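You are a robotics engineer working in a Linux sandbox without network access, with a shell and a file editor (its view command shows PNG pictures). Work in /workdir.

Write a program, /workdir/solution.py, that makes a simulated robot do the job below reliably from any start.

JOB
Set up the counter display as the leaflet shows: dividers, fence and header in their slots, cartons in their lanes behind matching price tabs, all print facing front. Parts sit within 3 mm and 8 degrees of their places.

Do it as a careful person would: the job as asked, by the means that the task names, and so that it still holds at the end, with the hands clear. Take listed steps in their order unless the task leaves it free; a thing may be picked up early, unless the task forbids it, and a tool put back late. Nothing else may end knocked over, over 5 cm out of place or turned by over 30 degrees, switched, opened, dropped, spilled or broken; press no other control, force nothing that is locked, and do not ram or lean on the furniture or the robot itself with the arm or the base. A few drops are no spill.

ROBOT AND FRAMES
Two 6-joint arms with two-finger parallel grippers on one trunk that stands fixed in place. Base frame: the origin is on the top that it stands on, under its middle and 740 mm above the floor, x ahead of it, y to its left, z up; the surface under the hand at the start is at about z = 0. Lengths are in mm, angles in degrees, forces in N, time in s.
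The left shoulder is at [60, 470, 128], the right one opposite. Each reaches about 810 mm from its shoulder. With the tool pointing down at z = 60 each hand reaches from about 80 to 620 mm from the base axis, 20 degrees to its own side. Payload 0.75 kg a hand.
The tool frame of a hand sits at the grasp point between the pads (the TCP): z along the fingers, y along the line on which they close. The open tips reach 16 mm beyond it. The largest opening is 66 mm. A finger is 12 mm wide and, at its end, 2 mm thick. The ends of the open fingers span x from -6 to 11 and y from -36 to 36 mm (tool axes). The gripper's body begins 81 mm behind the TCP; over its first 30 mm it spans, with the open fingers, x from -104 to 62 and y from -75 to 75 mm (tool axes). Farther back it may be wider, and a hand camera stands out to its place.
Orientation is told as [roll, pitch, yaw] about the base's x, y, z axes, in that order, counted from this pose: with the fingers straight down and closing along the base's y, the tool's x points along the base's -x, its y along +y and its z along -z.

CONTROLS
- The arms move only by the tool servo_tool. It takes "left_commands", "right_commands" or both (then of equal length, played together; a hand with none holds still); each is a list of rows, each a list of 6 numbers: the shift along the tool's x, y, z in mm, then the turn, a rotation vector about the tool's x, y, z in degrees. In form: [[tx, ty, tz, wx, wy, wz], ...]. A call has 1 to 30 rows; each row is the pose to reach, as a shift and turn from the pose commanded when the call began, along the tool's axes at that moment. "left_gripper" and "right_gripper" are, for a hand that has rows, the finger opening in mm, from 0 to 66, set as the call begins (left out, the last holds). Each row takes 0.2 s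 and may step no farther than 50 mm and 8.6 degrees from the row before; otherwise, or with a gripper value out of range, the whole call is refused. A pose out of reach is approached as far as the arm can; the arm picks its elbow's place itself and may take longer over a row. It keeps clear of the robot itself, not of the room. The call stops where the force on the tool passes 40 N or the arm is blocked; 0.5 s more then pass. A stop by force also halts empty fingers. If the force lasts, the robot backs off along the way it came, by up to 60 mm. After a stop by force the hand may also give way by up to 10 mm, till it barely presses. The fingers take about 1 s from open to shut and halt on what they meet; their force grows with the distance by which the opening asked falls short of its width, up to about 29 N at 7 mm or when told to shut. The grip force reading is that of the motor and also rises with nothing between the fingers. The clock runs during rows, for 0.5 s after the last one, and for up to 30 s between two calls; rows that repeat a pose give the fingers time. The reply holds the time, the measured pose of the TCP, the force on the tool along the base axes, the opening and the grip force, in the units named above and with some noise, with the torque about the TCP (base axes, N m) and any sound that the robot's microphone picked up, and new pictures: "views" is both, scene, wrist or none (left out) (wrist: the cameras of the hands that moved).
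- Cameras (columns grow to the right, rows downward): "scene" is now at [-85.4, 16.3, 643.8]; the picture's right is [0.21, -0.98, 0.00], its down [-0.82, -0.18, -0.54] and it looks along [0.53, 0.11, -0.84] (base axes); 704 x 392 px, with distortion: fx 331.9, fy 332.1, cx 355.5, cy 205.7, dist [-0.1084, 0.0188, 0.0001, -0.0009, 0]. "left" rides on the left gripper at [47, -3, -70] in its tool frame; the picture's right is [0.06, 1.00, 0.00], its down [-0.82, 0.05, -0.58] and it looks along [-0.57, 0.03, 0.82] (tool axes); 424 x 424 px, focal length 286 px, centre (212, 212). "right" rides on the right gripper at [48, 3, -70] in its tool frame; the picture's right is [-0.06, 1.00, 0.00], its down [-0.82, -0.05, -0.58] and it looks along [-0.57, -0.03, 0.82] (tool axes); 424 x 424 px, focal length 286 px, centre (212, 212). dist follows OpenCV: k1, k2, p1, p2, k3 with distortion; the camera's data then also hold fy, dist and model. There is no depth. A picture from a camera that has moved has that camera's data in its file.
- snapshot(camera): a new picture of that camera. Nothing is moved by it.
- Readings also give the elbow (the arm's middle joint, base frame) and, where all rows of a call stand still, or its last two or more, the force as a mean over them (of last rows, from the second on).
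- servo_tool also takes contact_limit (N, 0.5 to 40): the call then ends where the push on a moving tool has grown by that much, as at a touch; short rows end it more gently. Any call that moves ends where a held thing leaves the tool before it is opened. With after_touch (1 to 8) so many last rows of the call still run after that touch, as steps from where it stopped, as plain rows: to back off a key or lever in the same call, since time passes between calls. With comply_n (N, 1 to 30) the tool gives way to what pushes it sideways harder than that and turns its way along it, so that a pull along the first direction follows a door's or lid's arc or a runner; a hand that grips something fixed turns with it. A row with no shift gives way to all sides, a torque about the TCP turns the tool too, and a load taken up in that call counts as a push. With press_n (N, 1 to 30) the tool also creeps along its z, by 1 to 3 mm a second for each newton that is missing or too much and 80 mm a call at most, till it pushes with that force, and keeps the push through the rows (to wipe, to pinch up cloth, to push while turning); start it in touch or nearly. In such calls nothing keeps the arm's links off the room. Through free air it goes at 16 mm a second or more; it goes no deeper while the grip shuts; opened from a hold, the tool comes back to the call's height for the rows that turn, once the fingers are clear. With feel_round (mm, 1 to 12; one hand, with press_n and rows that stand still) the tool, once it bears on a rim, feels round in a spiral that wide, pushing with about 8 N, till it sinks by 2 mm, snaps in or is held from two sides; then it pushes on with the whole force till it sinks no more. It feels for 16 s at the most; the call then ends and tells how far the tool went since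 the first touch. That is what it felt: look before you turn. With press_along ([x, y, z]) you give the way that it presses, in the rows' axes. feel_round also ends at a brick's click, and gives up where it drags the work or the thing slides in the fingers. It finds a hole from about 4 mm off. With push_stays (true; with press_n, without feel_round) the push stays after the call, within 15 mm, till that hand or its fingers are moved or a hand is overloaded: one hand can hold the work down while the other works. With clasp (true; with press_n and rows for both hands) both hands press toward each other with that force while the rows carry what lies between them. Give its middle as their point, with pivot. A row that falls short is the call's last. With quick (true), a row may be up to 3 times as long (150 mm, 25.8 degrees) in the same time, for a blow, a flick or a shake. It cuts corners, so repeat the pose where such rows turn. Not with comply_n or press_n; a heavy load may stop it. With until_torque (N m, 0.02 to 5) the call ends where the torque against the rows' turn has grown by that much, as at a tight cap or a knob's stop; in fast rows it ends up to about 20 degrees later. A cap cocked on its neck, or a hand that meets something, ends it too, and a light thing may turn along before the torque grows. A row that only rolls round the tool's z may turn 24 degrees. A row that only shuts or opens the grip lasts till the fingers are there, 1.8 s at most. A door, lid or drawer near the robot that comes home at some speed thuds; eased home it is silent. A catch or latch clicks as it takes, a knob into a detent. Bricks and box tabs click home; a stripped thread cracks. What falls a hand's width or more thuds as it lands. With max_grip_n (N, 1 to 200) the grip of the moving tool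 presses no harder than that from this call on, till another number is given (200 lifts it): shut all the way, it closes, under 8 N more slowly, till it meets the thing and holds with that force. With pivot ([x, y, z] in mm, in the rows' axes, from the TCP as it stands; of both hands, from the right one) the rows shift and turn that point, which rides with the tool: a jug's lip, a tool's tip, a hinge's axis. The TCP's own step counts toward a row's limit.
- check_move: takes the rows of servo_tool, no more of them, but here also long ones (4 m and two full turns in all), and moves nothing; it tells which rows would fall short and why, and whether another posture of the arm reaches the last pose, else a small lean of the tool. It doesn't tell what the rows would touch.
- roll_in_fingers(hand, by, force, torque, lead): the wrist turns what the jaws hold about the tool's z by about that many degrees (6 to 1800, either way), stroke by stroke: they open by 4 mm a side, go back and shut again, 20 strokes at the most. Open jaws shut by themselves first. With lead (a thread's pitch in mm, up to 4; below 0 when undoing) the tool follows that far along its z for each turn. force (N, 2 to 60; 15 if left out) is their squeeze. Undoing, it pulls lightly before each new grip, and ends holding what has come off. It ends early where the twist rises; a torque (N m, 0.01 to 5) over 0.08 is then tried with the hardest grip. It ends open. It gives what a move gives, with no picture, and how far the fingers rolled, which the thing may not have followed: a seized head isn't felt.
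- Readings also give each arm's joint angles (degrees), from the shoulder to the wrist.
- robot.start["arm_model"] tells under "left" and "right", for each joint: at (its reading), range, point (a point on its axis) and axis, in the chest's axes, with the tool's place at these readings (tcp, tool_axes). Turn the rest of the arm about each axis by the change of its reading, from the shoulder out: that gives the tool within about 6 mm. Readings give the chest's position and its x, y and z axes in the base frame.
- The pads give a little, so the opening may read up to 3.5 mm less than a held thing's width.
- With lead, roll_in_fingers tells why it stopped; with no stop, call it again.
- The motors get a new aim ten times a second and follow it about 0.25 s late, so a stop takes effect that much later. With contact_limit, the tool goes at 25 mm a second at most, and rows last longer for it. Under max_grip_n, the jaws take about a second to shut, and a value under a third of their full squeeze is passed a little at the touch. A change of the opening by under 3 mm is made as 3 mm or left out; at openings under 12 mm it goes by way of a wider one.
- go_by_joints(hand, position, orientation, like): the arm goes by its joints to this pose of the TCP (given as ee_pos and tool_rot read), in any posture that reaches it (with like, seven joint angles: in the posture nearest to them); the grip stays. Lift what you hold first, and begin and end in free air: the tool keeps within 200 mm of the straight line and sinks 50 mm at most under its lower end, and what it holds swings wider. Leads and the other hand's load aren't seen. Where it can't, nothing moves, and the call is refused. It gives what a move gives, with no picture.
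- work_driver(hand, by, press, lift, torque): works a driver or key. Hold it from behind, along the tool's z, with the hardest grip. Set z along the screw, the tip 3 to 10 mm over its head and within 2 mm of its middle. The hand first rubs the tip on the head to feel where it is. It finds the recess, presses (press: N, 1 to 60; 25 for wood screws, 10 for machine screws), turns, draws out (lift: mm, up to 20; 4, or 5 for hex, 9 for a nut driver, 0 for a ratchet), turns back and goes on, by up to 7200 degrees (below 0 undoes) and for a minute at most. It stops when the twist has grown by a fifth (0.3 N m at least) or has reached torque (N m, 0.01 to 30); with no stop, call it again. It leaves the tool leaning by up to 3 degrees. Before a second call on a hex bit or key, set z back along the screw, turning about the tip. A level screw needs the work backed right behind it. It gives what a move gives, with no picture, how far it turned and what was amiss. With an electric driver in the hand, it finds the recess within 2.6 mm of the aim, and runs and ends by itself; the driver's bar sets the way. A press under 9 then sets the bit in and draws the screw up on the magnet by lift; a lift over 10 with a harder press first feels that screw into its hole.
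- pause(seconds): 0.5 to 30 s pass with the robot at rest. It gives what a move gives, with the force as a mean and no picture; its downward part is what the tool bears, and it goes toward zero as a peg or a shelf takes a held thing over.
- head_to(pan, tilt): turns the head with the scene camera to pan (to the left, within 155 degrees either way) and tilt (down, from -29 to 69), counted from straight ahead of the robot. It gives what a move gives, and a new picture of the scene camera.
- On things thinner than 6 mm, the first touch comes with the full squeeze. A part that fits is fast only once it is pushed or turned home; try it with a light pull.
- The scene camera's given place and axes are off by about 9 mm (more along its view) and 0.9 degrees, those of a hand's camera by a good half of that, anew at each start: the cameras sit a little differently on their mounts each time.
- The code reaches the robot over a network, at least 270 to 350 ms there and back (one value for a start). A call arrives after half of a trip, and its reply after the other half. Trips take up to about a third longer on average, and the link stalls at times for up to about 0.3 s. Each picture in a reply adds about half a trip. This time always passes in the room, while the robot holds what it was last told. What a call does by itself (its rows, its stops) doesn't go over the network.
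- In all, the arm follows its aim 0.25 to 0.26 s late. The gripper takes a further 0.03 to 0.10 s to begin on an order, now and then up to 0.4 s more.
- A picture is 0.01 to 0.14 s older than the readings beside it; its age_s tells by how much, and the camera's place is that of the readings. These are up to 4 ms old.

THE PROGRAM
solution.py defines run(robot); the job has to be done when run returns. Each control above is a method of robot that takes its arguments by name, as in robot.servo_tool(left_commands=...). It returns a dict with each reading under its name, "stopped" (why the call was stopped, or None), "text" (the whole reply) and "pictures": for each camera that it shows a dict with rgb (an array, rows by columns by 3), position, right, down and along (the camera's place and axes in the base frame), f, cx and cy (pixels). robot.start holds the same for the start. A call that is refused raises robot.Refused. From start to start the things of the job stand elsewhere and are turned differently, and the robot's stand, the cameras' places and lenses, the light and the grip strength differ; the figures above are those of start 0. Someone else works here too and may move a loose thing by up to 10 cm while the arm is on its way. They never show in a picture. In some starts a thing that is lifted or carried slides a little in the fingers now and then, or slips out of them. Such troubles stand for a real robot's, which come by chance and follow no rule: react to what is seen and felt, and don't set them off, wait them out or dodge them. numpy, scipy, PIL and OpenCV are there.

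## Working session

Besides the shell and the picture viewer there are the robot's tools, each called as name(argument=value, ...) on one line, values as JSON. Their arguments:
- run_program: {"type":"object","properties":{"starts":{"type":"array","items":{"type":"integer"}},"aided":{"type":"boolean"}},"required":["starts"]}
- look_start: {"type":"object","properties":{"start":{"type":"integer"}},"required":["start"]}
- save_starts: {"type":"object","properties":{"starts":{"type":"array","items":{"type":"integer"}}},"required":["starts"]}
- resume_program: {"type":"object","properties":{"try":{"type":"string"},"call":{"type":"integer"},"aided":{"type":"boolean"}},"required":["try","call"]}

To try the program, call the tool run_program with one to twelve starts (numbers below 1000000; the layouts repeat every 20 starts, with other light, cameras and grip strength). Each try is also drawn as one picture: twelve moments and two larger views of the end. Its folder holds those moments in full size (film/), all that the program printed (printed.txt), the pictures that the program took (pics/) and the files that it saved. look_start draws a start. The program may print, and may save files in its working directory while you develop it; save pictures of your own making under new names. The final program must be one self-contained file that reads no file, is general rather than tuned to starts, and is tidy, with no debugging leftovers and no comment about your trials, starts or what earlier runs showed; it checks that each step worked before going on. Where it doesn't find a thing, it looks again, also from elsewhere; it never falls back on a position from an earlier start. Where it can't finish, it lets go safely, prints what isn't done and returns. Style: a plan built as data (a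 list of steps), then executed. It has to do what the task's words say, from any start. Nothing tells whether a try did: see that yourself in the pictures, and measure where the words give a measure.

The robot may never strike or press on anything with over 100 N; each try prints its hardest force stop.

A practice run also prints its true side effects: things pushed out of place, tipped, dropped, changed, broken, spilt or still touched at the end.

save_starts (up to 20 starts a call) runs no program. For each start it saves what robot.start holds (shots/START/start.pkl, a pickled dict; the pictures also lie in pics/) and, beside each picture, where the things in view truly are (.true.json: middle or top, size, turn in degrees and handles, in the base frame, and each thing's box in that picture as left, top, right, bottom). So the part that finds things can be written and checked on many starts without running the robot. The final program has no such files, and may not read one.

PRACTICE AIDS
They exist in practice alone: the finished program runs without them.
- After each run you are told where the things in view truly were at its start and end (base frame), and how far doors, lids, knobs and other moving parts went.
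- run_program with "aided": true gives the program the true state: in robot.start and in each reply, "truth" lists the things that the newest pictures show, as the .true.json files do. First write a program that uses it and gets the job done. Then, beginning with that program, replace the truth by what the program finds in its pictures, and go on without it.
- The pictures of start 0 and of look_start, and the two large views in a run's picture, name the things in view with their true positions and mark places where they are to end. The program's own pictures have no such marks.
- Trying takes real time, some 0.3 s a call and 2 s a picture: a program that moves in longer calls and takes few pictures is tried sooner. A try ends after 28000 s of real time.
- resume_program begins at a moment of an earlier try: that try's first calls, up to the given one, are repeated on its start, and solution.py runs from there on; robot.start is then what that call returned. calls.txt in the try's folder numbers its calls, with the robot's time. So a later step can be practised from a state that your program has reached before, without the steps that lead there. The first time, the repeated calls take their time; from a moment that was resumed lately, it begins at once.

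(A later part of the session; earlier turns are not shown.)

```bash
cd /workdir && sed -n 1,330p src/f_work.py
```

```text
# ---------------------------------------------------------------------------------------------------------- work

# A leg carries a part with one arm and one grip (the tool's pose in the part's frame) to a stop: a step of the plan,
# or a pose in which the part waits.
Leg = namedtuple('Leg', 'part arm grip stop cost')
SURVEY_ORDER = (HEADER, STRAWS, PEGS, LIGHTS, FENCE, DIVIDER, TEAL_TAB, PURPLE_TAB, ORANGE_TAB)
CARTON_GRIP = 6  # N
RELAY, CROSSWISE = 30, 45  # the costs of a further leg, and of taking a carton by its front and back
TRIES = 12  # legs and setbacks for one step
ROBOT_BOXES = [(-160, 45, -45, 45, 0, 700, 'black'), (-40, 140, 390, 550, 0, 160, 'black'),
               (-40, 140, -550, -390, 0, 160, 'black')]


def leaned(yaw, tilt):
    """The tool pointing down, turned by yaw, with its fingers swung by tilt away from its camera."""
    return turn('z', yaw) @ turn('y', -tilt) @ DOWN


def grips(part):
    """The ways to take an upright part by its top, each with its cost."""
    yaws = {90: 0, -90: 0} if part.thin else {0: 0, 180: 0, 90: CROSSWISE, -90: CROSSWISE}
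    for yaw, tilt in itertools.product(yaws, (0, 10, -10, 20, -20, 30, -30, 38, -38)):
        turned = leaned(yaw, tilt)
        tips = apply(turned, np.array([(-3, 0, 16), (9, 0, 16)]))
        middle = apply(turned, np.array([3, 0, 8]))
        height = part.half[2] - part.kind.bite - tips[:, 2].min()
        yield shift(-middle[0], -middle[1], height) @ turned, yaws[yaw] + 0.3 * abs(tilt)


def opening_for(part, grip):
    return min(OPEN, width_in(part, grip) + 16)


class Workshop:
    """What is known of the room, and the work that the two arms do in it."""

    def __init__(self, robot):
        self.robot = robot
        self.arms = [Arm(robot, side) for side in ('left', 'right')]
        somewhere = shift(330, 0, FLOOR)
        self.tray, self.board, self.table, self.leaflet = (
            Body(boxes, somewhere) for boxes in (tray_boxes(), BOARD_BOXES, TABLE_BOXES, LEAFLET_BOXES))
        self.trunk = Body(ROBOT_BOXES, np.eye(4))
        self.racks, self.loose, self.placed = [], [], {}
        self.head_pose, self.head_white = None, None
        self.ready = False
        self.leg = None  # the one under way

    def other(self, arm):
        return self.arms[1 - self.arms.index(arm)]

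    def things(self):
        return [self.table, self.board, self.tray, *self.racks, *self.loose, *self.placed.values()]

    def obstacles(self, but=None):
        return [body for body in self.things() if body is not but] + [self.leaflet, self.trunk]

    def scene(self, arm):
        """All that an arm's camera may see."""
        return self.things() + self.other(arm).bodies()

    def ground(self, point):
        """Height of what lies under a point; None outside the work area."""
        x, y, _ = apply(inv(self.tray.pose), point)
        if not (-330 < x < BOARD[1] + 45 and -600 < y < 600):
            return None
        if -112 < x < 92 and abs(y) < 108:
            return FLOOR
        return MAT if BOARD[0] < x < BOARD[1] and BOARD[2] < y < BOARD[3] else 0

    def pose_of(self, stop):
        if not isinstance(stop, Step):
            return stop
        return self.tray.pose @ shift(stop.x, stop.y, stop.kind.size[2] / 2) @ turn('z', stop.yaw)

    def tray_in(self, view, doubt, ranges=None):
        """Where a view shows the tray, and how well."""
        tray = Body(tray_boxes(), self.tray.pose)
        bodies = [tray if body is self.tray else body for body in self.things()]
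        fit = fit_body(tray, [view], bodies, tray.pose, (doubt, doubt, 0.01, 0.01, 0.01, doubt / 2), ranges)
        return tray.pose, fit

    def move_tray(self, pose):
        """Takes note that the tray has slid, with all that stands in it."""
        x, y, _, _, _, yaw = six(inv(self.tray.pose) @ pose)
        change = self.tray.pose @ shift(x, y, 0) @ turn('z', yaw) @ inv(self.tray.pose)
        for body in [self.tray, *self.placed.values(), *filter(self.in_tray, self.lying_about())]:
            body.pose = motion(six(change @ body.pose))

    def in_tray(self, part):
        return self.ground(part.pose[:3, 3]) == FLOOR

    def lying_about(self, kind=None):
        """The loose parts that no hand holds."""
        return [part for part in self.loose if kind in (None, part.kind) and all(arm.load is not part for arm in self.arms)]

    def travel(self, arm, goal, **options):
        arm.travel(goal, self.obstacles(arm.load) + self.other(arm).bodies(), **options)

    def has_room(self, arm, goal, margin, more=()):
        """Whether the open hand reaches a pose and keeps clear of everything there."""
        angles = arm.solve(goal)
        return angles is not None and clearance(arm.points(angles, OPEN), [*self.obstacles(), *more], margin) >= margin

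    def park(self, arm):
        goal = shift(260, -420 * arm.inward, 240) @ DOWN
        if apart(arm.tool(), goal)[0] > 30:
            self.travel(arm, goal, least=-20)

    # Getting to know the room

    def prepare(self):
        for arm in self.arms:
            high = arm.raised(arm.angles, max(240, arm.reading[2, 3]))
            arm.move([high, arm.solve(shift(260, -420 * arm.inward, 240) @ DOWN)], 40, ease=True,
                     **{arm.side + '_gripper': OPEN})
        self.find_tray()
        self.look_around()
        for arm in self.arms:
            self.calibrate(arm)
            self.park(arm)
        self.ready = True

    def find_tray(self):
        x, _, z = self.robot.start['pictures']['scene']['position']
        tilt = np.degrees(np.arctan2(z, 330 - x))
        furniture = [self.table, self.board, self.tray]
        for pan, more in ((0, 0), (0, 8), (20, 0), (-20, 0)):
            picture = self.robot.head_to(pan=pan, tilt=float(min(tilt + more, 68)))['pictures']['scene']
            view, middle = View(picture, camera_pose(picture)), shift(330, 0, FLOOR)
            for body in furniture:
                body.pose = middle
            move = search([view], lambda seen: seen.edges(furniture, [self.tray], 4), middle,
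                          ((200, 6), (280, 6), 0, 0, 0, (24, 4)))
            for body in furniture + [self.leaflet]:
                body.pose = move @ middle
            if fit_camera(view, furniture, [self.tray], view.pose, (9, 9, 12, 1, 1, 1)).share > 0.6:
                self.head_pose, self.head_white = view.pose, self.white_in(view)
                return
        raise Setback('the tray was not found')

    def white_in(self, view):
        return np.median(view.read(view.image, view.project(apply(self.tray.pose, grid((45, 5), (70, 5), 0)))[0]), 0)

    def look_around(self):
        """Clears the head camera's view, and brings what is known up to date with its picture."""
        for arm in sorted(self.arms, key=lambda arm: arm.tool()[1, 3] * arm.inward):
            self.park(arm)
        view = View(self.robot.snapshot(camera='scene')['pictures']['scene'], self.head_pose)
        for arm in self.arms:
            hide(view, arm.bodies() + [arm.load] * bool(arm.load), 6)
        pose, fit = self.tray_in(view, 3)
        if fit.share < 0.45:
            far, wide = self.tray_in(view, 50, ((110, 4), (110, 4), 0, 0, 0, (20, 4)))
            pose, fit = (far, wide) if wide.share > fit.share + 0.2 else (pose, fit)
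        if fit.share > 0.45 and max(apart(pose, self.tray.pose)) > 3:
            self.move_tray(pose)
        self.survey(view, self.head_white, anew=True)

    def lacking(self, kind):
        known = self.loose + list(self.placed.values())
        return sum(step.kind is kind for step in PLAN) - sum(part.kind is kind for part in known)

    def forget(self, part):
        self.loose.remove(part)
        if part.rack:
            self.racks.remove(part.rack)

    def survey(self, view, white, anew=False):
        """Adds the loose parts that a view shows and that aren't known; anew, it also doubts the known ones."""
        masks = colour_masks(view, white)
        mat = np.array([(x, y, MAT - FLOOR) for x in BOARD[:2] for y in BOARD[2:]]) * (0.98, 0.98, 1)
        masks['white'] &= outline(view, apply(self.board.pose, mat))
        masks['white'] &= ~outline(view, apply(self.tray.pose, self.tray.shell), 2)
        for kind in SURVEY_ORDER:
            doubted = [part for part in self.lying_about(kind) if anew and not self.in_tray(part)]
            known = [part for part in self.loose + list(self.placed.values())
                     if part not in doubted and kind.colour in (part.kind.colour, 'white')]
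            count = self.lacking(kind) + len(doubted)
            found = find_parts(view, masks, kind, known, self.ground, [np.eye(4)], count)
            new = [part for part in found if all(apart(part.pose, old.pose)[0] > 10 for old in doubted)]
            unseen = {old: absence(view, masks, self.things(), old) * (kind is not DIVIDER) for old in doubted
                      if all(apart(part.pose, old.pose)[0] > 10 for part in found)}
            for old in sorted(unseen, key=unseen.get, reverse=True):
                if unseen[old] > 0.35 or len(new) > self.lacking(kind):
                    self.forget(old)
            for part in new[:self.lacking(kind)]:
                self.add(part, view)

    def add(self, part, view):
        if part.kind is DIVIDER and part.pose[1, 0] < 0:
            part.pose = part.pose @ turn('z', 180)
        self.loose.append(part)
        if max(part.kind.size) > 50:
            fit_body(part, [view], self.things(), part.pose, (5, 5, 0.01, 0.01, 0.01, 6))
        if part.thin:
            part.rack = Body(rack_boxes(part), part.pose)
            self.racks.append(part.rack)

    def calibrate(self, arm):
        """Learns an arm's errors from pictures of the tray taken in many postures."""
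        postures = ((60, 0, 0, 250), (90, 15, 0, 220), (115, 0, 10, 230), (75, -18, 0, 210), (45, 28, 0, 230),
                    (30, 0, -15, 200), (0, 12, -20, 230), (-20, -5, -10, 220), (55, 5, 20, 190))
        shots = []
        for yaw, tilt, roll, distance in postures:
            turned = turn('z', yaw * arm.inward) @ turn('x', -roll * arm.inward) @ leaned(0, tilt)
            for aside in (25, 60, 95):
                goal = arm.aimed(turned, apply(self.tray.pose, np.array([-10, -aside * arm.inward, 0])), distance)
                if self.has_room(arm, goal, 35):
                    self.travel(arm, goal, margin=35)
                    shots.append((arm.picture(), arm.angles))
                    break
        arm.mount = fit_mount([picture for picture, _ in shots], arm.gap, arm.mount)
        for picture, angles in shots + shots:
            if any(angles is sighting[0] for sighting in arm.sightings):
                continue
            view = arm.view(picture, angles)
            wide = 4 if arm.sightings else 12
            ranges = (0, 0, (2 * wide, wide), (wide, 0.65), (wide, 0.65), (0.7 * wide, 2.7))
            fit = fit_camera(view, self.things(), [self.tray], view.pose @ inv(arm.mount), (20, 20, 20, 6, 6, 6), ranges)
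            if fit.share > 0.5:
                arm.learn(angles, view.pose @ inv(arm.mount), fit.information)
                arm.white = self.white_in(view) if arm.white is None else arm.white
        if len(arm.sightings) < 3:
            raise Setback(f'the {arm.side} camera could not make out the tray')

    def sight(self, arm):
        """A view of an arm's camera near the tray; it corrects the arm's model or, at rest, the tray's pose."""
        view = arm.view(arm.picture())
        hide(view, self.other(arm).bodies(), 2)
        expected = view.pose
        fit = fit_camera(view, self.things(), [self.tray], arm.tool(), (1.2, 1.2, 1.2, 0.3, 0.3, 0.3))
        if fit.share < 0.4 or fit.count < 25:
            view.pose = expected
        elif np.abs(arm.angles - arm.sightings[-1][0]).max() < 0.1:
            view.pose = expected
            self.move_tray(self.tray_in(view, 1)[0])
        else:
            arm.learn(arm.angles, view.pose @ inv(arm.mount), fit.information)
        return view

    # Planning

    def effort(self, arm, part, grip, pose, rise):
        """How awkward it is to have the part at a pose with a grip and to lift it from there; inf if impossible."""
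        low, high = arm.solve(pose @ grip), arm.solve(up(pose @ grip, rise))
        if low is None or high is None:
            return np.inf
        room = clearance(arm.points(low, min(OPEN, width_in(part, grip) + 10)), self.obstacles(part), 10)
        if room < 0.5:
            return np.inf
        return 2 * (10 - room) + 0.8 * max(0, 55 - high[2]) + 0.3 * max(0, abs(low[5]) - 110) + 0.3 * max(0, low[2] - 135)

    def best_leg(self, part, start, stop):
        best = Leg(part, None, None, stop, np.inf)
        for (grip, cost), arm in itertools.product(grips(part), self.arms):
            for pose, rise in ((self.pose_of(stop), 60), (start, 50)):
                cost += self.effort(arm, part, grip, pose, rise) if cost < best.cost else 0
            if cost < best.cost:
                best = Leg(part, arm, grip, stop, cost)
        return best if best.arm else None

    def spots(self, part, near):
        """Poses in which a part stands well clear of all else, on the mat or before the board; the nearest first."""
        others = [body for body in self.obstacles(part) if body not in (self.table, self.board)]
        for spot in sorted(grid((200, 10), (440, 20), 0) + (320, 0, 0), key=lambda spot: norm(spot[:2] - near)):
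            heights = {self.ground(spot + corner * 1.25) for corner in part.corners}
            if heights == {MAT} or (heights == {0} and spot[0] < self.board.pose[0, 3] and abs(spot[1]) < 250):
                pose = shift(*spot[:2], heights.pop() + part.half[2])
                if clearance(apply(pose, part.shell), others, 30) >= 30:
                    yield pose

    def rests(self, part):
        """Where a part can wait between two legs: the free slots that fit it, or spots near to both arms."""
        if part.thin:
            return [step for step in PLAN if step.kind.size == part.kind.size and step not in self.placed]
        return list(itertools.islice(self.spots(part, (170, 0)), 0, 20, 5))

    def plan_leg(self, part, step):
        """The next leg on a part's way to its place: the last one if one arm can well do it, else one to a rest."""
        direct = self.best_leg(part, part.pose, step)
        options = [direct] if direct else []
        for rest in self.rests(part) if not direct or direct.cost > RELAY else []:
            onward = rest is not step and self.best_leg(part, self.pose_of(rest), step)
            leg = onward and self.best_leg(part, part.pose, rest)
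            if leg and apart(self.pose_of(rest), part.pose)[0] > 10:
                options.append(leg._replace(cost=leg.cost + onward.cost + RELAY))
        return min(options, key=lambda leg: leg.cost, default=None)

    def clearing_legs(self, part):
        """Legs that take aside a carton which stands too close to a part."""
        for other in self.lying_about():
            if other is not part and not other.thin and part.distance(apply(other.pose, other.shell), 25) < 25:
                for spot in itertools.islice(self.spots(other, other.pose[:2, 3]), 0, 30, 3):
                    yield self.best_leg(other, other.pose, spot)

    def choose_leg(self, parts, step):
        legs = itertools.chain((self.plan_leg(part, step) for part in parts), *map(self.clearing_legs, parts))
        leg = next(filter(None, legs), None)
        if not leg:
            raise Setback(f'no way to grip the {step.kind.name}')
        return leg

    # Taking a part

    def locate(self, part, view, arm, sigma, ranges=None):
        """Corrects a loose part's pose by a view; a part that the view doesn't show there is forgotten."""
        if part.prints:
            fit = fit_print(part, view, part.pose, sigma, [r and (r[0], 2.5 * r[1]) for r in ranges or (0,) * 6])
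        else:
            fit = fit_body(part, [view], self.scene(arm), part.pose, sigma, ranges)
        if fit.share < 0.33 or fit.count < 15:
            self.forget(part)
            raise Setback(f'the {part.kind.name} is not where it was')
        if part.rack:
            part.rack.pose = part.pose

    def look_at(self, arm, part, turned):
        """Goes to where a camera has a good view of a part, and corrects the part's pose by it."""
        self.park(self.other(arm))
        top = part.pose[:3, 3] + (0, 0, max(part.height() - 12, 0))
        nearest = max(150, 1.15 * max(part.kind.size[:2]))
        goals = (arm.aimed(turned @ turn('y', -lean), top, nearest + more)
                 for lean in (0, -12, 12, -24, 24, -36) for more in (0, 20, 40, 70, 100, -20))
        goal = next((goal for goal in goals if self.has_room(arm, goal, 20)), None)
        if goal is None:
            raise Setback(f'no view of the {part.kind.name}')
        self.travel(arm, goal, **{arm.side + '_gripper': OPEN})
        view = arm.view(arm.picture())
        spin = (3, 1) if max(part.kind.size) > 100 else (40, 4)
```

```bash
cd /workdir && sed -n 331,600p src/f_work.py; cat src/z_dev.py
```

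```text
        self.locate(part, view, arm, (10, 10, 0.5, 0.5, 0.5, 10), ((12, 1.2), (12, 1.2), 0, 0, 0, spin))
        return view

    def read_print(self, arm, part):
        """Finds out which way a part's print faces."""
        for yaw in sorted((0, 180), key=lambda yaw: -(part.pose @ turn('z', yaw))[0, 0]):
            view = self.look_at(arm, part, turn_of(part.pose @ leaned(yaw, 0)))
            side = print_side(view, colour_masks(view, arm.white), self.scene(arm), part)
            if side:
                part.pose, part.faced, part.prints = part.pose @ turn('z', 90 - 90 * side), True, None
                return
        raise Setback(f"the {part.kind.name}'s print could not be made out")

    def pick(self, leg):
        part, arm, grip = leg.part, leg.arm, leg.grip
        self.look_at(arm, part, turn_of(part.pose @ grip))
        above = part.kind.bite + 14
        self.travel(arm, up(part.pose @ grip, above), **{arm.side + '_gripper': max(opening_for(part, grip), 40)})
        view = arm.view(arm.picture())
        self.locate(part, view, arm, (1, 1, 0.3, 0.3, 0.3, 0.5))
        if not part.thin:
            learn_print(part, view)
        if arm.gap > opening_for(part, grip) + 3:
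            arm.set_gap(opening_for(part, grip))
        arm.glide(up(part.pose @ grip, above - 8))
        arm.settle(part.pose @ grip, 0.9)
        held = six(inv(part.pose @ grip) @ arm.tool())
        arm.set_gap(0, 200 if part.thin else CARTON_GRIP, rows=1 if part.thin else 8)
        if not max(1, width_in(part, grip) - 5) < arm.gap < width_in(part, grip) + 3:
            raise Setback(f'the fingers did not close on the {part.kind.name}')
        arm.grip = grip @ motion(held * (1, 0, 1, 0, 1, 0))  # the pads turn and centre the part between them
        part.pose = arm.tool() @ inv(arm.grip)
        if not part.thin:
            view = arm.view(arm.picture())
            self.locate(part, view, arm, (2, 1, 2, 0.05, 0.05, 0.5))
            learn_print(part, view)
            arm.grip = inv(part.pose) @ arm.tool()
        arm.load, part.rack, self.leg = part, None, leg
        arm.glide(up(arm.tool(), 30), free=False)

    # Putting it in its place

    def watch(self, watcher, part, poses, angles):
        """Takes the free hand to where its camera best sees a part at the last of its poses, held at these angles."""
        worker = self.other(watcher)
        ghosts = [Part(part.kind, pose) for pose in poses]
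        busy = self.obstacles(part) + ghosts + [body for q in angles for body in worker.bodies(q)]
        bodies = [body for body in self.things() if body is not part] + [ghosts[-1]] + worker.bodies(angles[-1])
        point = 0.7 * poses[-1][:3, 3] + 0.3 * self.tray.pose[:3, 3]
        best = (0, None)
        for yaw, tilt, distance in itertools.product((10, 30, 50, 70), (5, 20, 35), (220, 260, 310, 370)):
            goal = watcher.aimed(leaned(yaw * watcher.inward, tilt), point, distance)
            q = watcher.solve(goal)
            if q is None or goal[2, 3] < 100 or clearance(watcher.points(q, OPEN), busy, 25) < 25:
                continue
            view = watcher.view(self.robot.start['pictures'][watcher.side], q)
            edges = view.edges(bodies, [ghosts[-1]], 3.5)
            slopes = view.slopes(edges, poses[-1])
            spread = inv(slopes.T @ slopes + np.eye(6)).diagonal()
            merit = 1 / (spread @ (1, 1, 0.3, *np.radians(part.half[[2, 2, 1]]) ** 2))
            best = max(best, (merit, goal), key=lambda option: option[0])
        if best[1] is None:
            raise Setback(f'no view of the place of the {part.kind.name}')
        self.travel(watcher, best[1], **{watcher.side + '_gripper': OPEN})

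    def measure(self, arm):
        """Corrects the pose of the part in an arm's fingers: a carton by its print, a thin part by both cameras."""
        part = arm.load
        views = [self.sight(camera) for camera in ([arm, self.other(arm)] if part.thin else [arm])]
        part.pose = expected = arm.tool() @ inv(arm.grip)
        if part.thin:
            fit = fit_body(part, views, self.things(), arm.tool(), (4, 0.7, 3, 0.4, 3, 0.4))
            if fit.share < 0.6:
                near, part.pose = part.pose, expected
                wide = fit_body(part, views, self.things(), arm.tool(), (10, 0.7, 10, 0.4, 10, 0.4),
                                ((16, 1.3), 0, (16, 1.3), 0, (24, 1.5), 0))
                if wide.share < fit.share + 0.12 or wide.count < 1.2 * fit.count:
                    part.pose = near if fit.share > 0.3 else expected
        elif fit_print(part, views[0], arm.tool(), (10, 1, 10, 1, 10, 1),
                       ((12, 3), 0, (16, 4), 0, (24, 8), 0)).share < 0.4:
            part.pose = expected
            raise Setback(f'the {part.kind.name} has shifted in the fingers')
        arm.grip = inv(part.pose) @ arm.tool()

    def foot_heights(self, part):
        """Heights of a part's four lower corners over the tray's floor."""
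        return np.sort(apply(inv(self.tray.pose) @ part.pose, part.corners)[:, 2])[:4]

    def over(self, step, height, aside):
        """A pose above a step's place, and off it along the tray's x."""
        return self.tray.pose @ shift(aside, 0, height) @ inv(self.tray.pose) @ self.pose_of(step)

    def pass_gate(self, arm, step, rim, aside):
        part = arm.load
        for sway in np.linspace(2 if part.thin else 1, 4, 7):
            arm.settle(self.over(step, rim + 3, aside) @ arm.grip, 0.8, 3)
            arm.feel(self.over(step, rim - 6, aside) @ arm.grip, min(sway, 3.5))
            self.measure(arm)
            upright = apart(part.pose, self.pose_of(step))[1] < 5
            if self.foot_heights(part).max() < rim - 1.5 and upright:
                return
            arm.glide(up(arm.tool(), rim + 5 - self.foot_heights(part).min()), free=False)
            self.measure(arm)
        raise Setback(f'the {part.kind.name} would not go in')

    def insert(self, arm, step):
        part, (rim, aside) = arm.load, step.gates[0]
        self.travel(arm, self.over(step, rim + 16, aside) @ arm.grip)
        if part.thin:
            poses = [self.over(step, height, aside) for height in (85, 0, rim + 6)]
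            angles = [arm.raised(arm.angles, (pose @ arm.grip)[2, 3]) for pose in poses]
            self.watch(self.other(arm), part, poses, angles)
        arm.glide(self.over(step, rim + 8, aside) @ arm.grip)
        self.measure(arm)
        for rim, next_aside in step.gates:
            if next_aside != aside:
                arm.glide(self.over(step, rim + 7, aside) @ arm.grip)
            aside = next_aside
            self.pass_gate(arm, step, rim, aside)
        if not part.thin:
            arm.glide(self.over(step, 4, aside) @ arm.grip)
            arm.settle(self.over(step, 3, 0) @ arm.grip, 0.6, 3)
        arm.glide(self.over(step, -1.5 if part.thin else -0.5, 0) @ arm.grip, 1.5, free=False)

    def set_down(self, arm, target):
        self.travel(arm, up(target, 25) @ arm.grip)
        if arm.load.prints:
            with suppress(Setback):
                self.measure(arm)
        arm.glide(up(target, 6) @ arm.grip)
        arm.glide(up(target, -1.5) @ arm.grip, 1.5, free=False)

    def let_go(self, arm):
        part, arm.load = arm.load, None
        arm.set_gap(min(OPEN, width_in(part, arm.grip) + 12), rows=2)
        arm.glide(up(arm.tool(), part.kind.bite + 20), 6, free=False)

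    def check(self, arm, part, step):
        """Measures a part that stands free in the tray, and raises a setback unless it is at its place."""
        views = [self.sight(camera) for camera in ([self.other(arm), arm] if part.thin else [arm])]
        part.pose = place = self.pose_of(step)
        if part.thin:
            fit = fit_body(part, views, self.things(), place, (2, 2, 2, 2, 2, 2))
        else:
            fit = fit_print(part, views[0], place, (5, 3, 8, 3, 8, 3), ((9, 3), (3, 3), (12, 4), 0, (16, 8), 0))
        if fit.share < 0.33:
            part.pose = place
            raise Setback(f'the {part.kind.name} could not be made out in its place')
        if not self.is_at(part, step):
            raise Setback(f'the {part.kind.name} is off its place')

    def is_at(self, part, step):
        distance, angle = apart(part.pose, self.pose_of(step))
        return distance < (3.5 if part.thin else 2.4) and angle < 6

    # The plan's steps

    def hunt(self, kind):
        """Looks from above with the hands for a part that the head doesn't see."""
        for arm, x, y in itertools.product(self.arms, (-90, 20, 130), (60, 190, 320)):
            goal = arm.aimed(leaned(0, 5), apply(self.tray.pose, np.array([x, -y * arm.inward, 0])), 270)
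            if self.has_room(arm, goal, 20):
                self.park(self.other(arm))
                self.travel(arm, goal, **{arm.side + '_gripper': OPEN})
                self.survey(arm.view(arm.picture()), arm.white)
                if self.lying_about(kind):
                    return
        raise Setback(f'no {kind.name} was found')

    def take(self, step):
        """Picks up a part for a step, or one that is in the way, unless a close look finds the step done."""
        if not self.lying_about(step.kind):
            self.hunt(step.kind)
        leg = self.choose_leg(sorted(self.lying_about(step.kind),
                                     key=lambda part: apart(part.pose, self.pose_of(step))[0]), step)
        if leg.part.kind is step.kind and not leg.part.faced:
            self.read_print(leg.arm, leg.part)
            leg = self.choose_leg([leg.part], step)
        if leg.part.kind is step.kind and self.is_at(leg.part, step):
            self.look_at(leg.arm, leg.part, turn_of(leg.part.pose @ leg.grip))
            if self.is_at(leg.part, step):
                return self.accept(leg.part, step)
        self.pick(leg)

    def accept(self, part, step):
        self.loose.remove(part)
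        self.placed[step] = part

    def deliver(self, leg, step):
        if isinstance(leg.stop, Step):
            self.insert(leg.arm, leg.stop)
            self.let_go(leg.arm)
            self.check(leg.arm, leg.part, leg.stop)
        else:
            self.set_down(leg.arm, leg.stop)
            self.let_go(leg.arm)
        if leg.stop is step:
            self.accept(leg.part, step)

    def advance(self, step):
        """Carries a part one leg toward the step's place."""
        self.look_around()
        if not any(arm.load for arm in self.arms):
            self.take(step)
        if any(arm.load for arm in self.arms):
            self.deliver(self.leg, step)

    def put_aside(self, arm):
        part = arm.load
        spots = (spot @ turn('z', yaw) for spot in self.spots(part, part.pose[:2, 3]) for yaw in (0, 90, -90, 180))
        spot = next((spot for spot in spots if self.effort(arm, part, arm.grip, spot, 30) < np.inf), None)
        if spot is not None:
            self.set_down(arm, spot)
        self.let_go(arm)

    def recover(self, setback):
        """Brings the hands up into free air; a carton is put aside, to be taken afresh."""
        if isinstance(setback, Slip):
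            part = setback.part
            part.pose = up(part.pose, (self.ground(part.pose[:3, 3]) or 0) + part.height() - part.pose[2, 3])
        for arm in self.arms:
            try:
                if not arm.load and arm.gap < OPEN - 4:
                    arm.set_gap(min(OPEN, arm.gap + 12), rows=2)
                if arm.tool()[2, 3] < 150 and (arm.load or clearance(arm.points(arm.angles, arm.gap), self.things()) < 15):
                    arm.move([arm.raised(arm.angles, arm.tool()[2, 3] + rise) for rise in (20, 40, 60)], 8, free=False)
                if arm.load and not arm.load.thin:
                    self.put_aside(arm)
            except Setback as further:
                print(further)

    def work(self, plan):
        """Does the steps in their order; stops at one that fails time and again."""
        tries = Counter()
        while True:
            step = next((step for step in plan if step not in self.placed), None)
            tries[step] += 1
            if step is None or tries[step] > TRIES:
                return
            try:
                if not self.ready:
                    self.prepare()
                self.advance(step)
            except Setback as setback:
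                print(f'{setback}; trying again')
                self.recover(setback)

    def finish(self):
        """Leaves the hands empty and clear."""
        for arm in self.arms:
            with suppress(Setback):
                if arm.load:
                    self.put_aside(arm)
        for arm in sorted(self.arms, key=lambda arm: arm.tool()[1, 3] * arm.inward):
            with suppress(Setback):
                self.park(arm)


def run(robot):
    shop = Workshop(robot)
    shop.work(PLAN)
    shop.finish()
    for step in PLAN:
        if step not in shop.placed:
            print(f'Not done: the {step.kind.name} at x = {step.x}, y = {step.y} in the tray.')


# ======== development tail ========
import pickle as _pk, time as _time, copy as _copy, os as _os, sys as _sys, traceback as _tb
np.set_printoptions(precision=2, suppress=True, linewidth=200)
_S = dict(n=0, t=0.0, shop=None, k=0, cpu=_time.process_time())
_log = open('trace.txt', 'w', buffering=1)
def _say(*a): print('[%d %.0fs]' % (_S['n'], _S['t']), *a, file=_log)
class _Proxy:
    def __init__(s, r): s._r = r; s.start = r.start; s.Refused = r.Refused
    def __getattr__(s, name):
        def f(**kw):
            r = getattr(s._r, name)(**kw); _S['n'] += 1; _S['t'] = r.get('time_s', _S['t'])
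            extra = {k: v for k, v in r.items() if not k.startswith(('left', 'right', 'chest', 'head', 'time', 'text', 'pictures', 'truth')) and v}
            extra.pop('stops so far', 0)
            if extra: _say('REPLY', extra)
            if 'time_s' in r: _S['last'] = r
            return r
        return f
def _light(b): return dict(low=b.low, high=b.high, colours=b.colours, pose=b.pose.copy(), kind=getattr(b, 'kind', None) and b.kind.name)
def _dump(tag, views, bodies, target, before, args):
    _S['k'] += 1; _os.makedirs('fits', exist_ok=True)
    _pk.dump(dict(tag=tag, n=_S['n'], views=[dict(pose=v.pose, focal=v.focal, centre=v.centre, free=np.packbits(v.free), png=cv2.imencode('.png', v.image.clip(0, 255).round().astype(np.uint8))[1]) for v in views],
                  bodies=[_light(b) for b in bodies], target=[bodies.index(b) for b in target], before=before, args=args), open('fits/%03d.pkl' % _S['k'], 'wb'))
    return _S['k']
_fb, _fc = fit_body, fit_camera
def fit_body(body, views, bodies, frame, sigma, ranges=None):
    T = body.pose; f = _fb(body, views, bodies, frame, sigma, ranges); who = _sys._getframe(1).f_code.co_name
    k = _dump(who, views, bodies, [body], T, (frame, sigma, ranges))
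    _say('  #%d body' % k, who, body.kind.name if isinstance(body, Part) else 'tray', '%.2f %d' % f[:2], 'moved', six(inv(frame) @ body.pose @ inv(T) @ frame), 'at', six(inv(_S['shop'].tray.pose) @ body.pose) if isinstance(body, Part) else six(body.pose)); return f
_fp = fit_print
def fit_print(body, view, frame, sigma, ranges):
    T = body.pose; f = _fp(body, view, frame, sigma, ranges); who = _sys._getframe(1).f_code.co_name
    k = _dump(who, [view], _S['shop'].things(), [body], T, (frame, sigma, ranges))
    _say('  #%d body' % k, who, body.kind.name, 'P%.2f' % f[0], 'moved', six(inv(frame) @ body.pose @ inv(T) @ frame), 'at', six(inv(_S['shop'].tray.pose) @ body.pose)); return f
def fit_camera(view, bodies, wanted, frame, sigma, ranges=None):
    T = view.pose; f = _fc(view, bodies, wanted, frame, sigma, ranges); who = _sys._getframe(1).f_code.co_name
    k = _dump(who, [view], bodies, wanted, T, (frame, sigma, ranges))
    _say('  #%d cam' % k, who, '%.2f %d' % f[:2], six(inv(frame) @ view.pose @ inv(T) @ frame)); return f
def _wrap(cls, name, after):
    old = getattr(cls, name)
    def new(self, *a, **k):
        r = old(self, *a, **k); after(self, r, *a, **k); return r
    setattr(cls, name, new)
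def _off(arm, goal): return np.r_[(arm.tool() - goal)[:3, 3], six(arm.tool() @ inv(goal))[3:]]
def _force(arm): return np.array(_S['last'][arm.side + '_ft_force'])
_wrap(Arm, 'settle', lambda s, r, goal, *a, **k: _say('  settle', s.side, _off(s, goal)))
_wrap(Arm, 'feel', lambda s, r, goal, *a, **k: _say('  feel', s.side, _off(s, goal), 'F', _force(s)))
_wrap(Arm, 'glide', lambda s, r, goal, *a, **k: k.get('free', True) or _say('  glide', s.side, _off(s, goal), 'F', _force(s)))
_wrap(Arm, 'set_gap', lambda s, r, *a, **k: _say('  gap', s.side, a, s.gap, _S['last'][s.side + '_grip_force']))
_wrap(Workshop, 'calibrate', lambda s, r, arm: _say('calibrated', arm.side, len(arm.sightings), arm.errors.round(2).tolist(), 'slack', arm.slack))
_wrap(Workshop, 'plan_leg', lambda s, r, part, step: _say('LEG', part.kind.name, r and (r.arm.side, 'final' if r.stop is step else s.pose_of(r.stop)[:3, 3], round(r.cost), 'yaw %.0f tilt %.0f' % (np.degrees(np.arctan2(-r.grip[0, 1], r.grip[1, 1])), np.degrees(np.arcsin(r.grip[2, 0])))), 'cpu %.0f' % (_time.process_time() - _S['cpu'])))
_wrap(Workshop, '__init__', lambda s, r, robot: _S.update(shop=s))
_si = Setback.__init__
def _plain(o, seen):
    if isinstance(o, (Body, Arm, Workshop)):
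        if id(o) not in seen:
            seen[id(o)] = d = {'_class': type(o).__name__}
            d.update({k: _plain(v, seen) for k, v in o.__dict__.items() if k not in ('robot', 'rims', 'shell', 'leg')})
        return seen[id(o)]
    if isinstance(o, Step): return ('Step', PLAN.index(o))
    if isinstance(o, Kind): return ('Kind', o.name)
    if isinstance(o, (list, tuple)): return (list if isinstance(o, list) else tuple)(_plain(x, seen) for x in o)
    if isinstance(o, dict): return {_plain(k, seen): _plain(v, seen) for k, v in o.items()}
    return o
def _save(name): _pk.dump(_plain(_S['shop'], {}), open(name, 'wb'))
def _setback(s, *a): _si(s, *a); _say('SETBACK', *a); _save('shop%d.pkl' % _S['n'])
_wrap(Workshop, 'forget', lambda s, r, part: _say('FORGET', part.kind.name, part.pose[:3, 3], _sys._getframe(2).f_code.co_name))
_wrap(Workshop, 'accept', lambda s, r, part, step: _say('PLACED', PLAN.index(step), part.kind.name, six(inv(s.pose_of(step)) @ part.pose)))
_ps = print_side
def print_side(*a):
    r = _ps(*a); _say('  print side', r); return r
_wrap(Workshop, 'look_around', lambda s, r: _save('shop%d.pkl' % _S['n']))
Setback.__init__ = _setback
_run = run
def run(robot):
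    t = _time.time()
    try: _run(_Proxy(robot))
    finally:
        print('cpu %.0f real %.0f' % (_time.process_time() - _S['cpu'], _time.time() - t))
        _pk.dump(dict(tray=_S['shop'].tray.pose, arms=[(a.side, a.sightings, a.errors, a.mount) for a in _S['shop'].arms]), open('state.pkl', 'wb'))
```

```bash
cd /workdir && ls runs/014_start121 runs/014_start121/fits | head -40; cat dev/tr; cat dev/hit.py; cat dev/fits.py; cd dev; ./tr 014.121 170 | tail -70
```

```text
runs/014_start121:
calls.txt
film
film.png
fits
pics
printed.txt
shop111.pkl
shop140.pkl
shop168.pkl
shop196.pkl
shop226.pkl
shop255.pkl
shop285.pkl
shop305.pkl
shop33.pkl
shop332.pkl
shop353.pkl
shop380.pkl
shop4.pkl
shop400.pkl
shop430.pkl
shop458.pkl
shop488.pkl
shop517.pkl
shop554.pkl
shop584.pkl
shop587.pkl
shop593.pkl
shop626.pkl
shop631.pkl
shop667.pkl
shop671.pkl
shop673.pkl
shop677.pkl
shop679.pkl
shop683.pkl
shop685.pkl
shop689.pkl
shop691.pkl
#!/bin/bash
# tr RUN.START  -> compact trace
r=${1%.*}; s=${1#*.}
grep -v 'calibrat\|  gap ' /workdir/runs/$(printf %03d $r)_start$s/trace.txt | sed 's/  */ /g; s/\[ /[/g; s/ \]/]/g; s/\(\.[0-9]\)[0-9]\([] ]\)/\1\2/g' | cut -c1-${2:-150}
from fits import *
def drawhit(v,bodies,wanted,s=2,step=4,crop=None):
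    E=v.edges(bodies,wanted,step); where,merit=v.steps(E,2)
    tot=(merit*np.exp(-0.5*(where/0.6)**2)).sum(1)
    im=cv2.resize(np.clip((v.image.clip(0)/255.)**0.75*255*np.where(v.free,1,0.6)[...,None],0,255).astype(np.uint8),None,fx=s,fy=s,interpolation=cv2.INTER_CUBIC)
    for u,t in zip(E.pixels,tot): cv2.circle(im,tuple((((u+0.5)*s-0.5)*8).round().astype(int)),9,(0,255,0) if t>0.25 else (255,0,255),-1,cv2.LINE_AA,3)
    if len(E.pixels):
        c=((E.pixels.min(0)+E.pixels.max(0))/2*s).astype(int); h=crop or 424
        c=np.clip(c,h//2,np.array(im.shape[1::-1])-h//2); im=im[c[1]-h//2:c[1]+h//2,c[0]-h//2:c[0]+h//2]
    return im,(tot>0.25).mean() if len(tot) else 0
if __name__=='__main__':
    opts=dict(a.split('=') for a in sys.argv[1:] if '=' in a); ims=[];labs=[]
    for a in [a for a in sys.argv[1:] if '=' not in a]:
        r,ks=a.split(':')
        for k in ks.split(','):
            d,views,bodies,tg=load_fit(r,int(k.rstrip('ab')))
            for v in (views[:1] if k[-1]=='a' else views[1:] if k[-1]=='b' else views):
                im,sh=drawhit(v,bodies,tg,float(opts.get('s',2)),float(opts.get('step',4)),int(opts.get('crop',424))); ims.append(im); labs.append(f"{r} #{k} {d['tag']} {sh:.2f}")
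    sheet(ims,'f',int(opts.get('c',4)),1,labs)
from lib import *
def run_dir(r): return glob.glob("/workdir/runs/%03d_start%s" % (int(str(r).split(".")[0]), (str(r).split(".") + ["*"])[1]))[0]
OLD = {(150,146,130):'table',(62,80,106):'mat',(160,122,75):'wood',(215,215,208):'white',(86,90,92):'grey',(48,48,46):'black'}
OLD = {k: COLOURS[v] for k, v in OLD.items()}
def tags(r): return [(int(m[0]), m[1], m[2]) for m in __import__('re').findall(r'#(\d+) (?:cam|body) (\w+) (.*)', open(run_dir(r) + '/trace.txt').read())]
def pics(r, side, n=99):
    out = []
    for f in sorted(glob.glob(run_dir(r) + f'/pics/*_{side}.json'))[1:n + 1]:
        p = json.load(open(f)); p['rgb'] = cv2.imread(f[:-4] + 'png')[..., ::-1]; out.append(p)
    return out
def load_fit(r, k):
    d = pickle.load(open(f'{run_dir(r)}/fits/{k:03d}.pkl', 'rb'))
    views = []
    for v in d['views']:
        V = View.__new__(View); V.pose, V.focal, V.centre = v['pose'], v['focal'], v['centre']
        V.image = cv2.imdecode(v['png'], 1).astype(np.float32); V.free = np.unpackbits(v['free'])[:V.image[..., 0].size].reshape(V.image.shape[:2]); views.append(V)
    bodies = []
    for b in d['bodies']:
        if b['kind']: B = Part([k for k in SURVEY_ORDER if k.name == b['kind']][0], b['pose'])
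        else:
            B = Body.__new__(Body); B.low, B.high, B.colours, B.pose = b['low'], b['high'], np.array([OLD.get(tuple(c), c) for c in b['colours']], float), b['pose']
        bodies.append(B)
    return d, views, bodies, [bodies[i] for i in d['target']]
def load_shop(r, n):
    seen = {}
    def build(o):
        if isinstance(o, dict) and '_class' in o:
            if id(o) not in seen:
                cls = globals()[o['_class']]; seen[id(o)] = x = cls.__new__(cls)
                x.__dict__.update({k: build(v) for k, v in o.items() if k != '_class'})
            return seen[id(o)]
        if isinstance(o, tuple) and len(o) == 2 and isinstance(o[0], str) and o[0] == 'Step': return PLAN[o[1]]
        if isinstance(o, tuple) and len(o) == 2 and isinstance(o[0], str) and o[0] == 'Kind': return [k for k in SURVEY_ORDER if k.name == o[1]][0]
        if isinstance(o, (list, tuple)): return type(o)(build(x) for x in o)
        if isinstance(o, dict): return {build(k): build(v) for k, v in o.items()}
        return o
    w = build(pickle.load(open(f'{run_dir(r)}/shop{n}.pkl', 'rb'))); w.robot = type('R', (), dict(start=shot(0)[0]))
    return wgrep: /workdir/runs/012_start121/trace.txt: No such file or directory
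```

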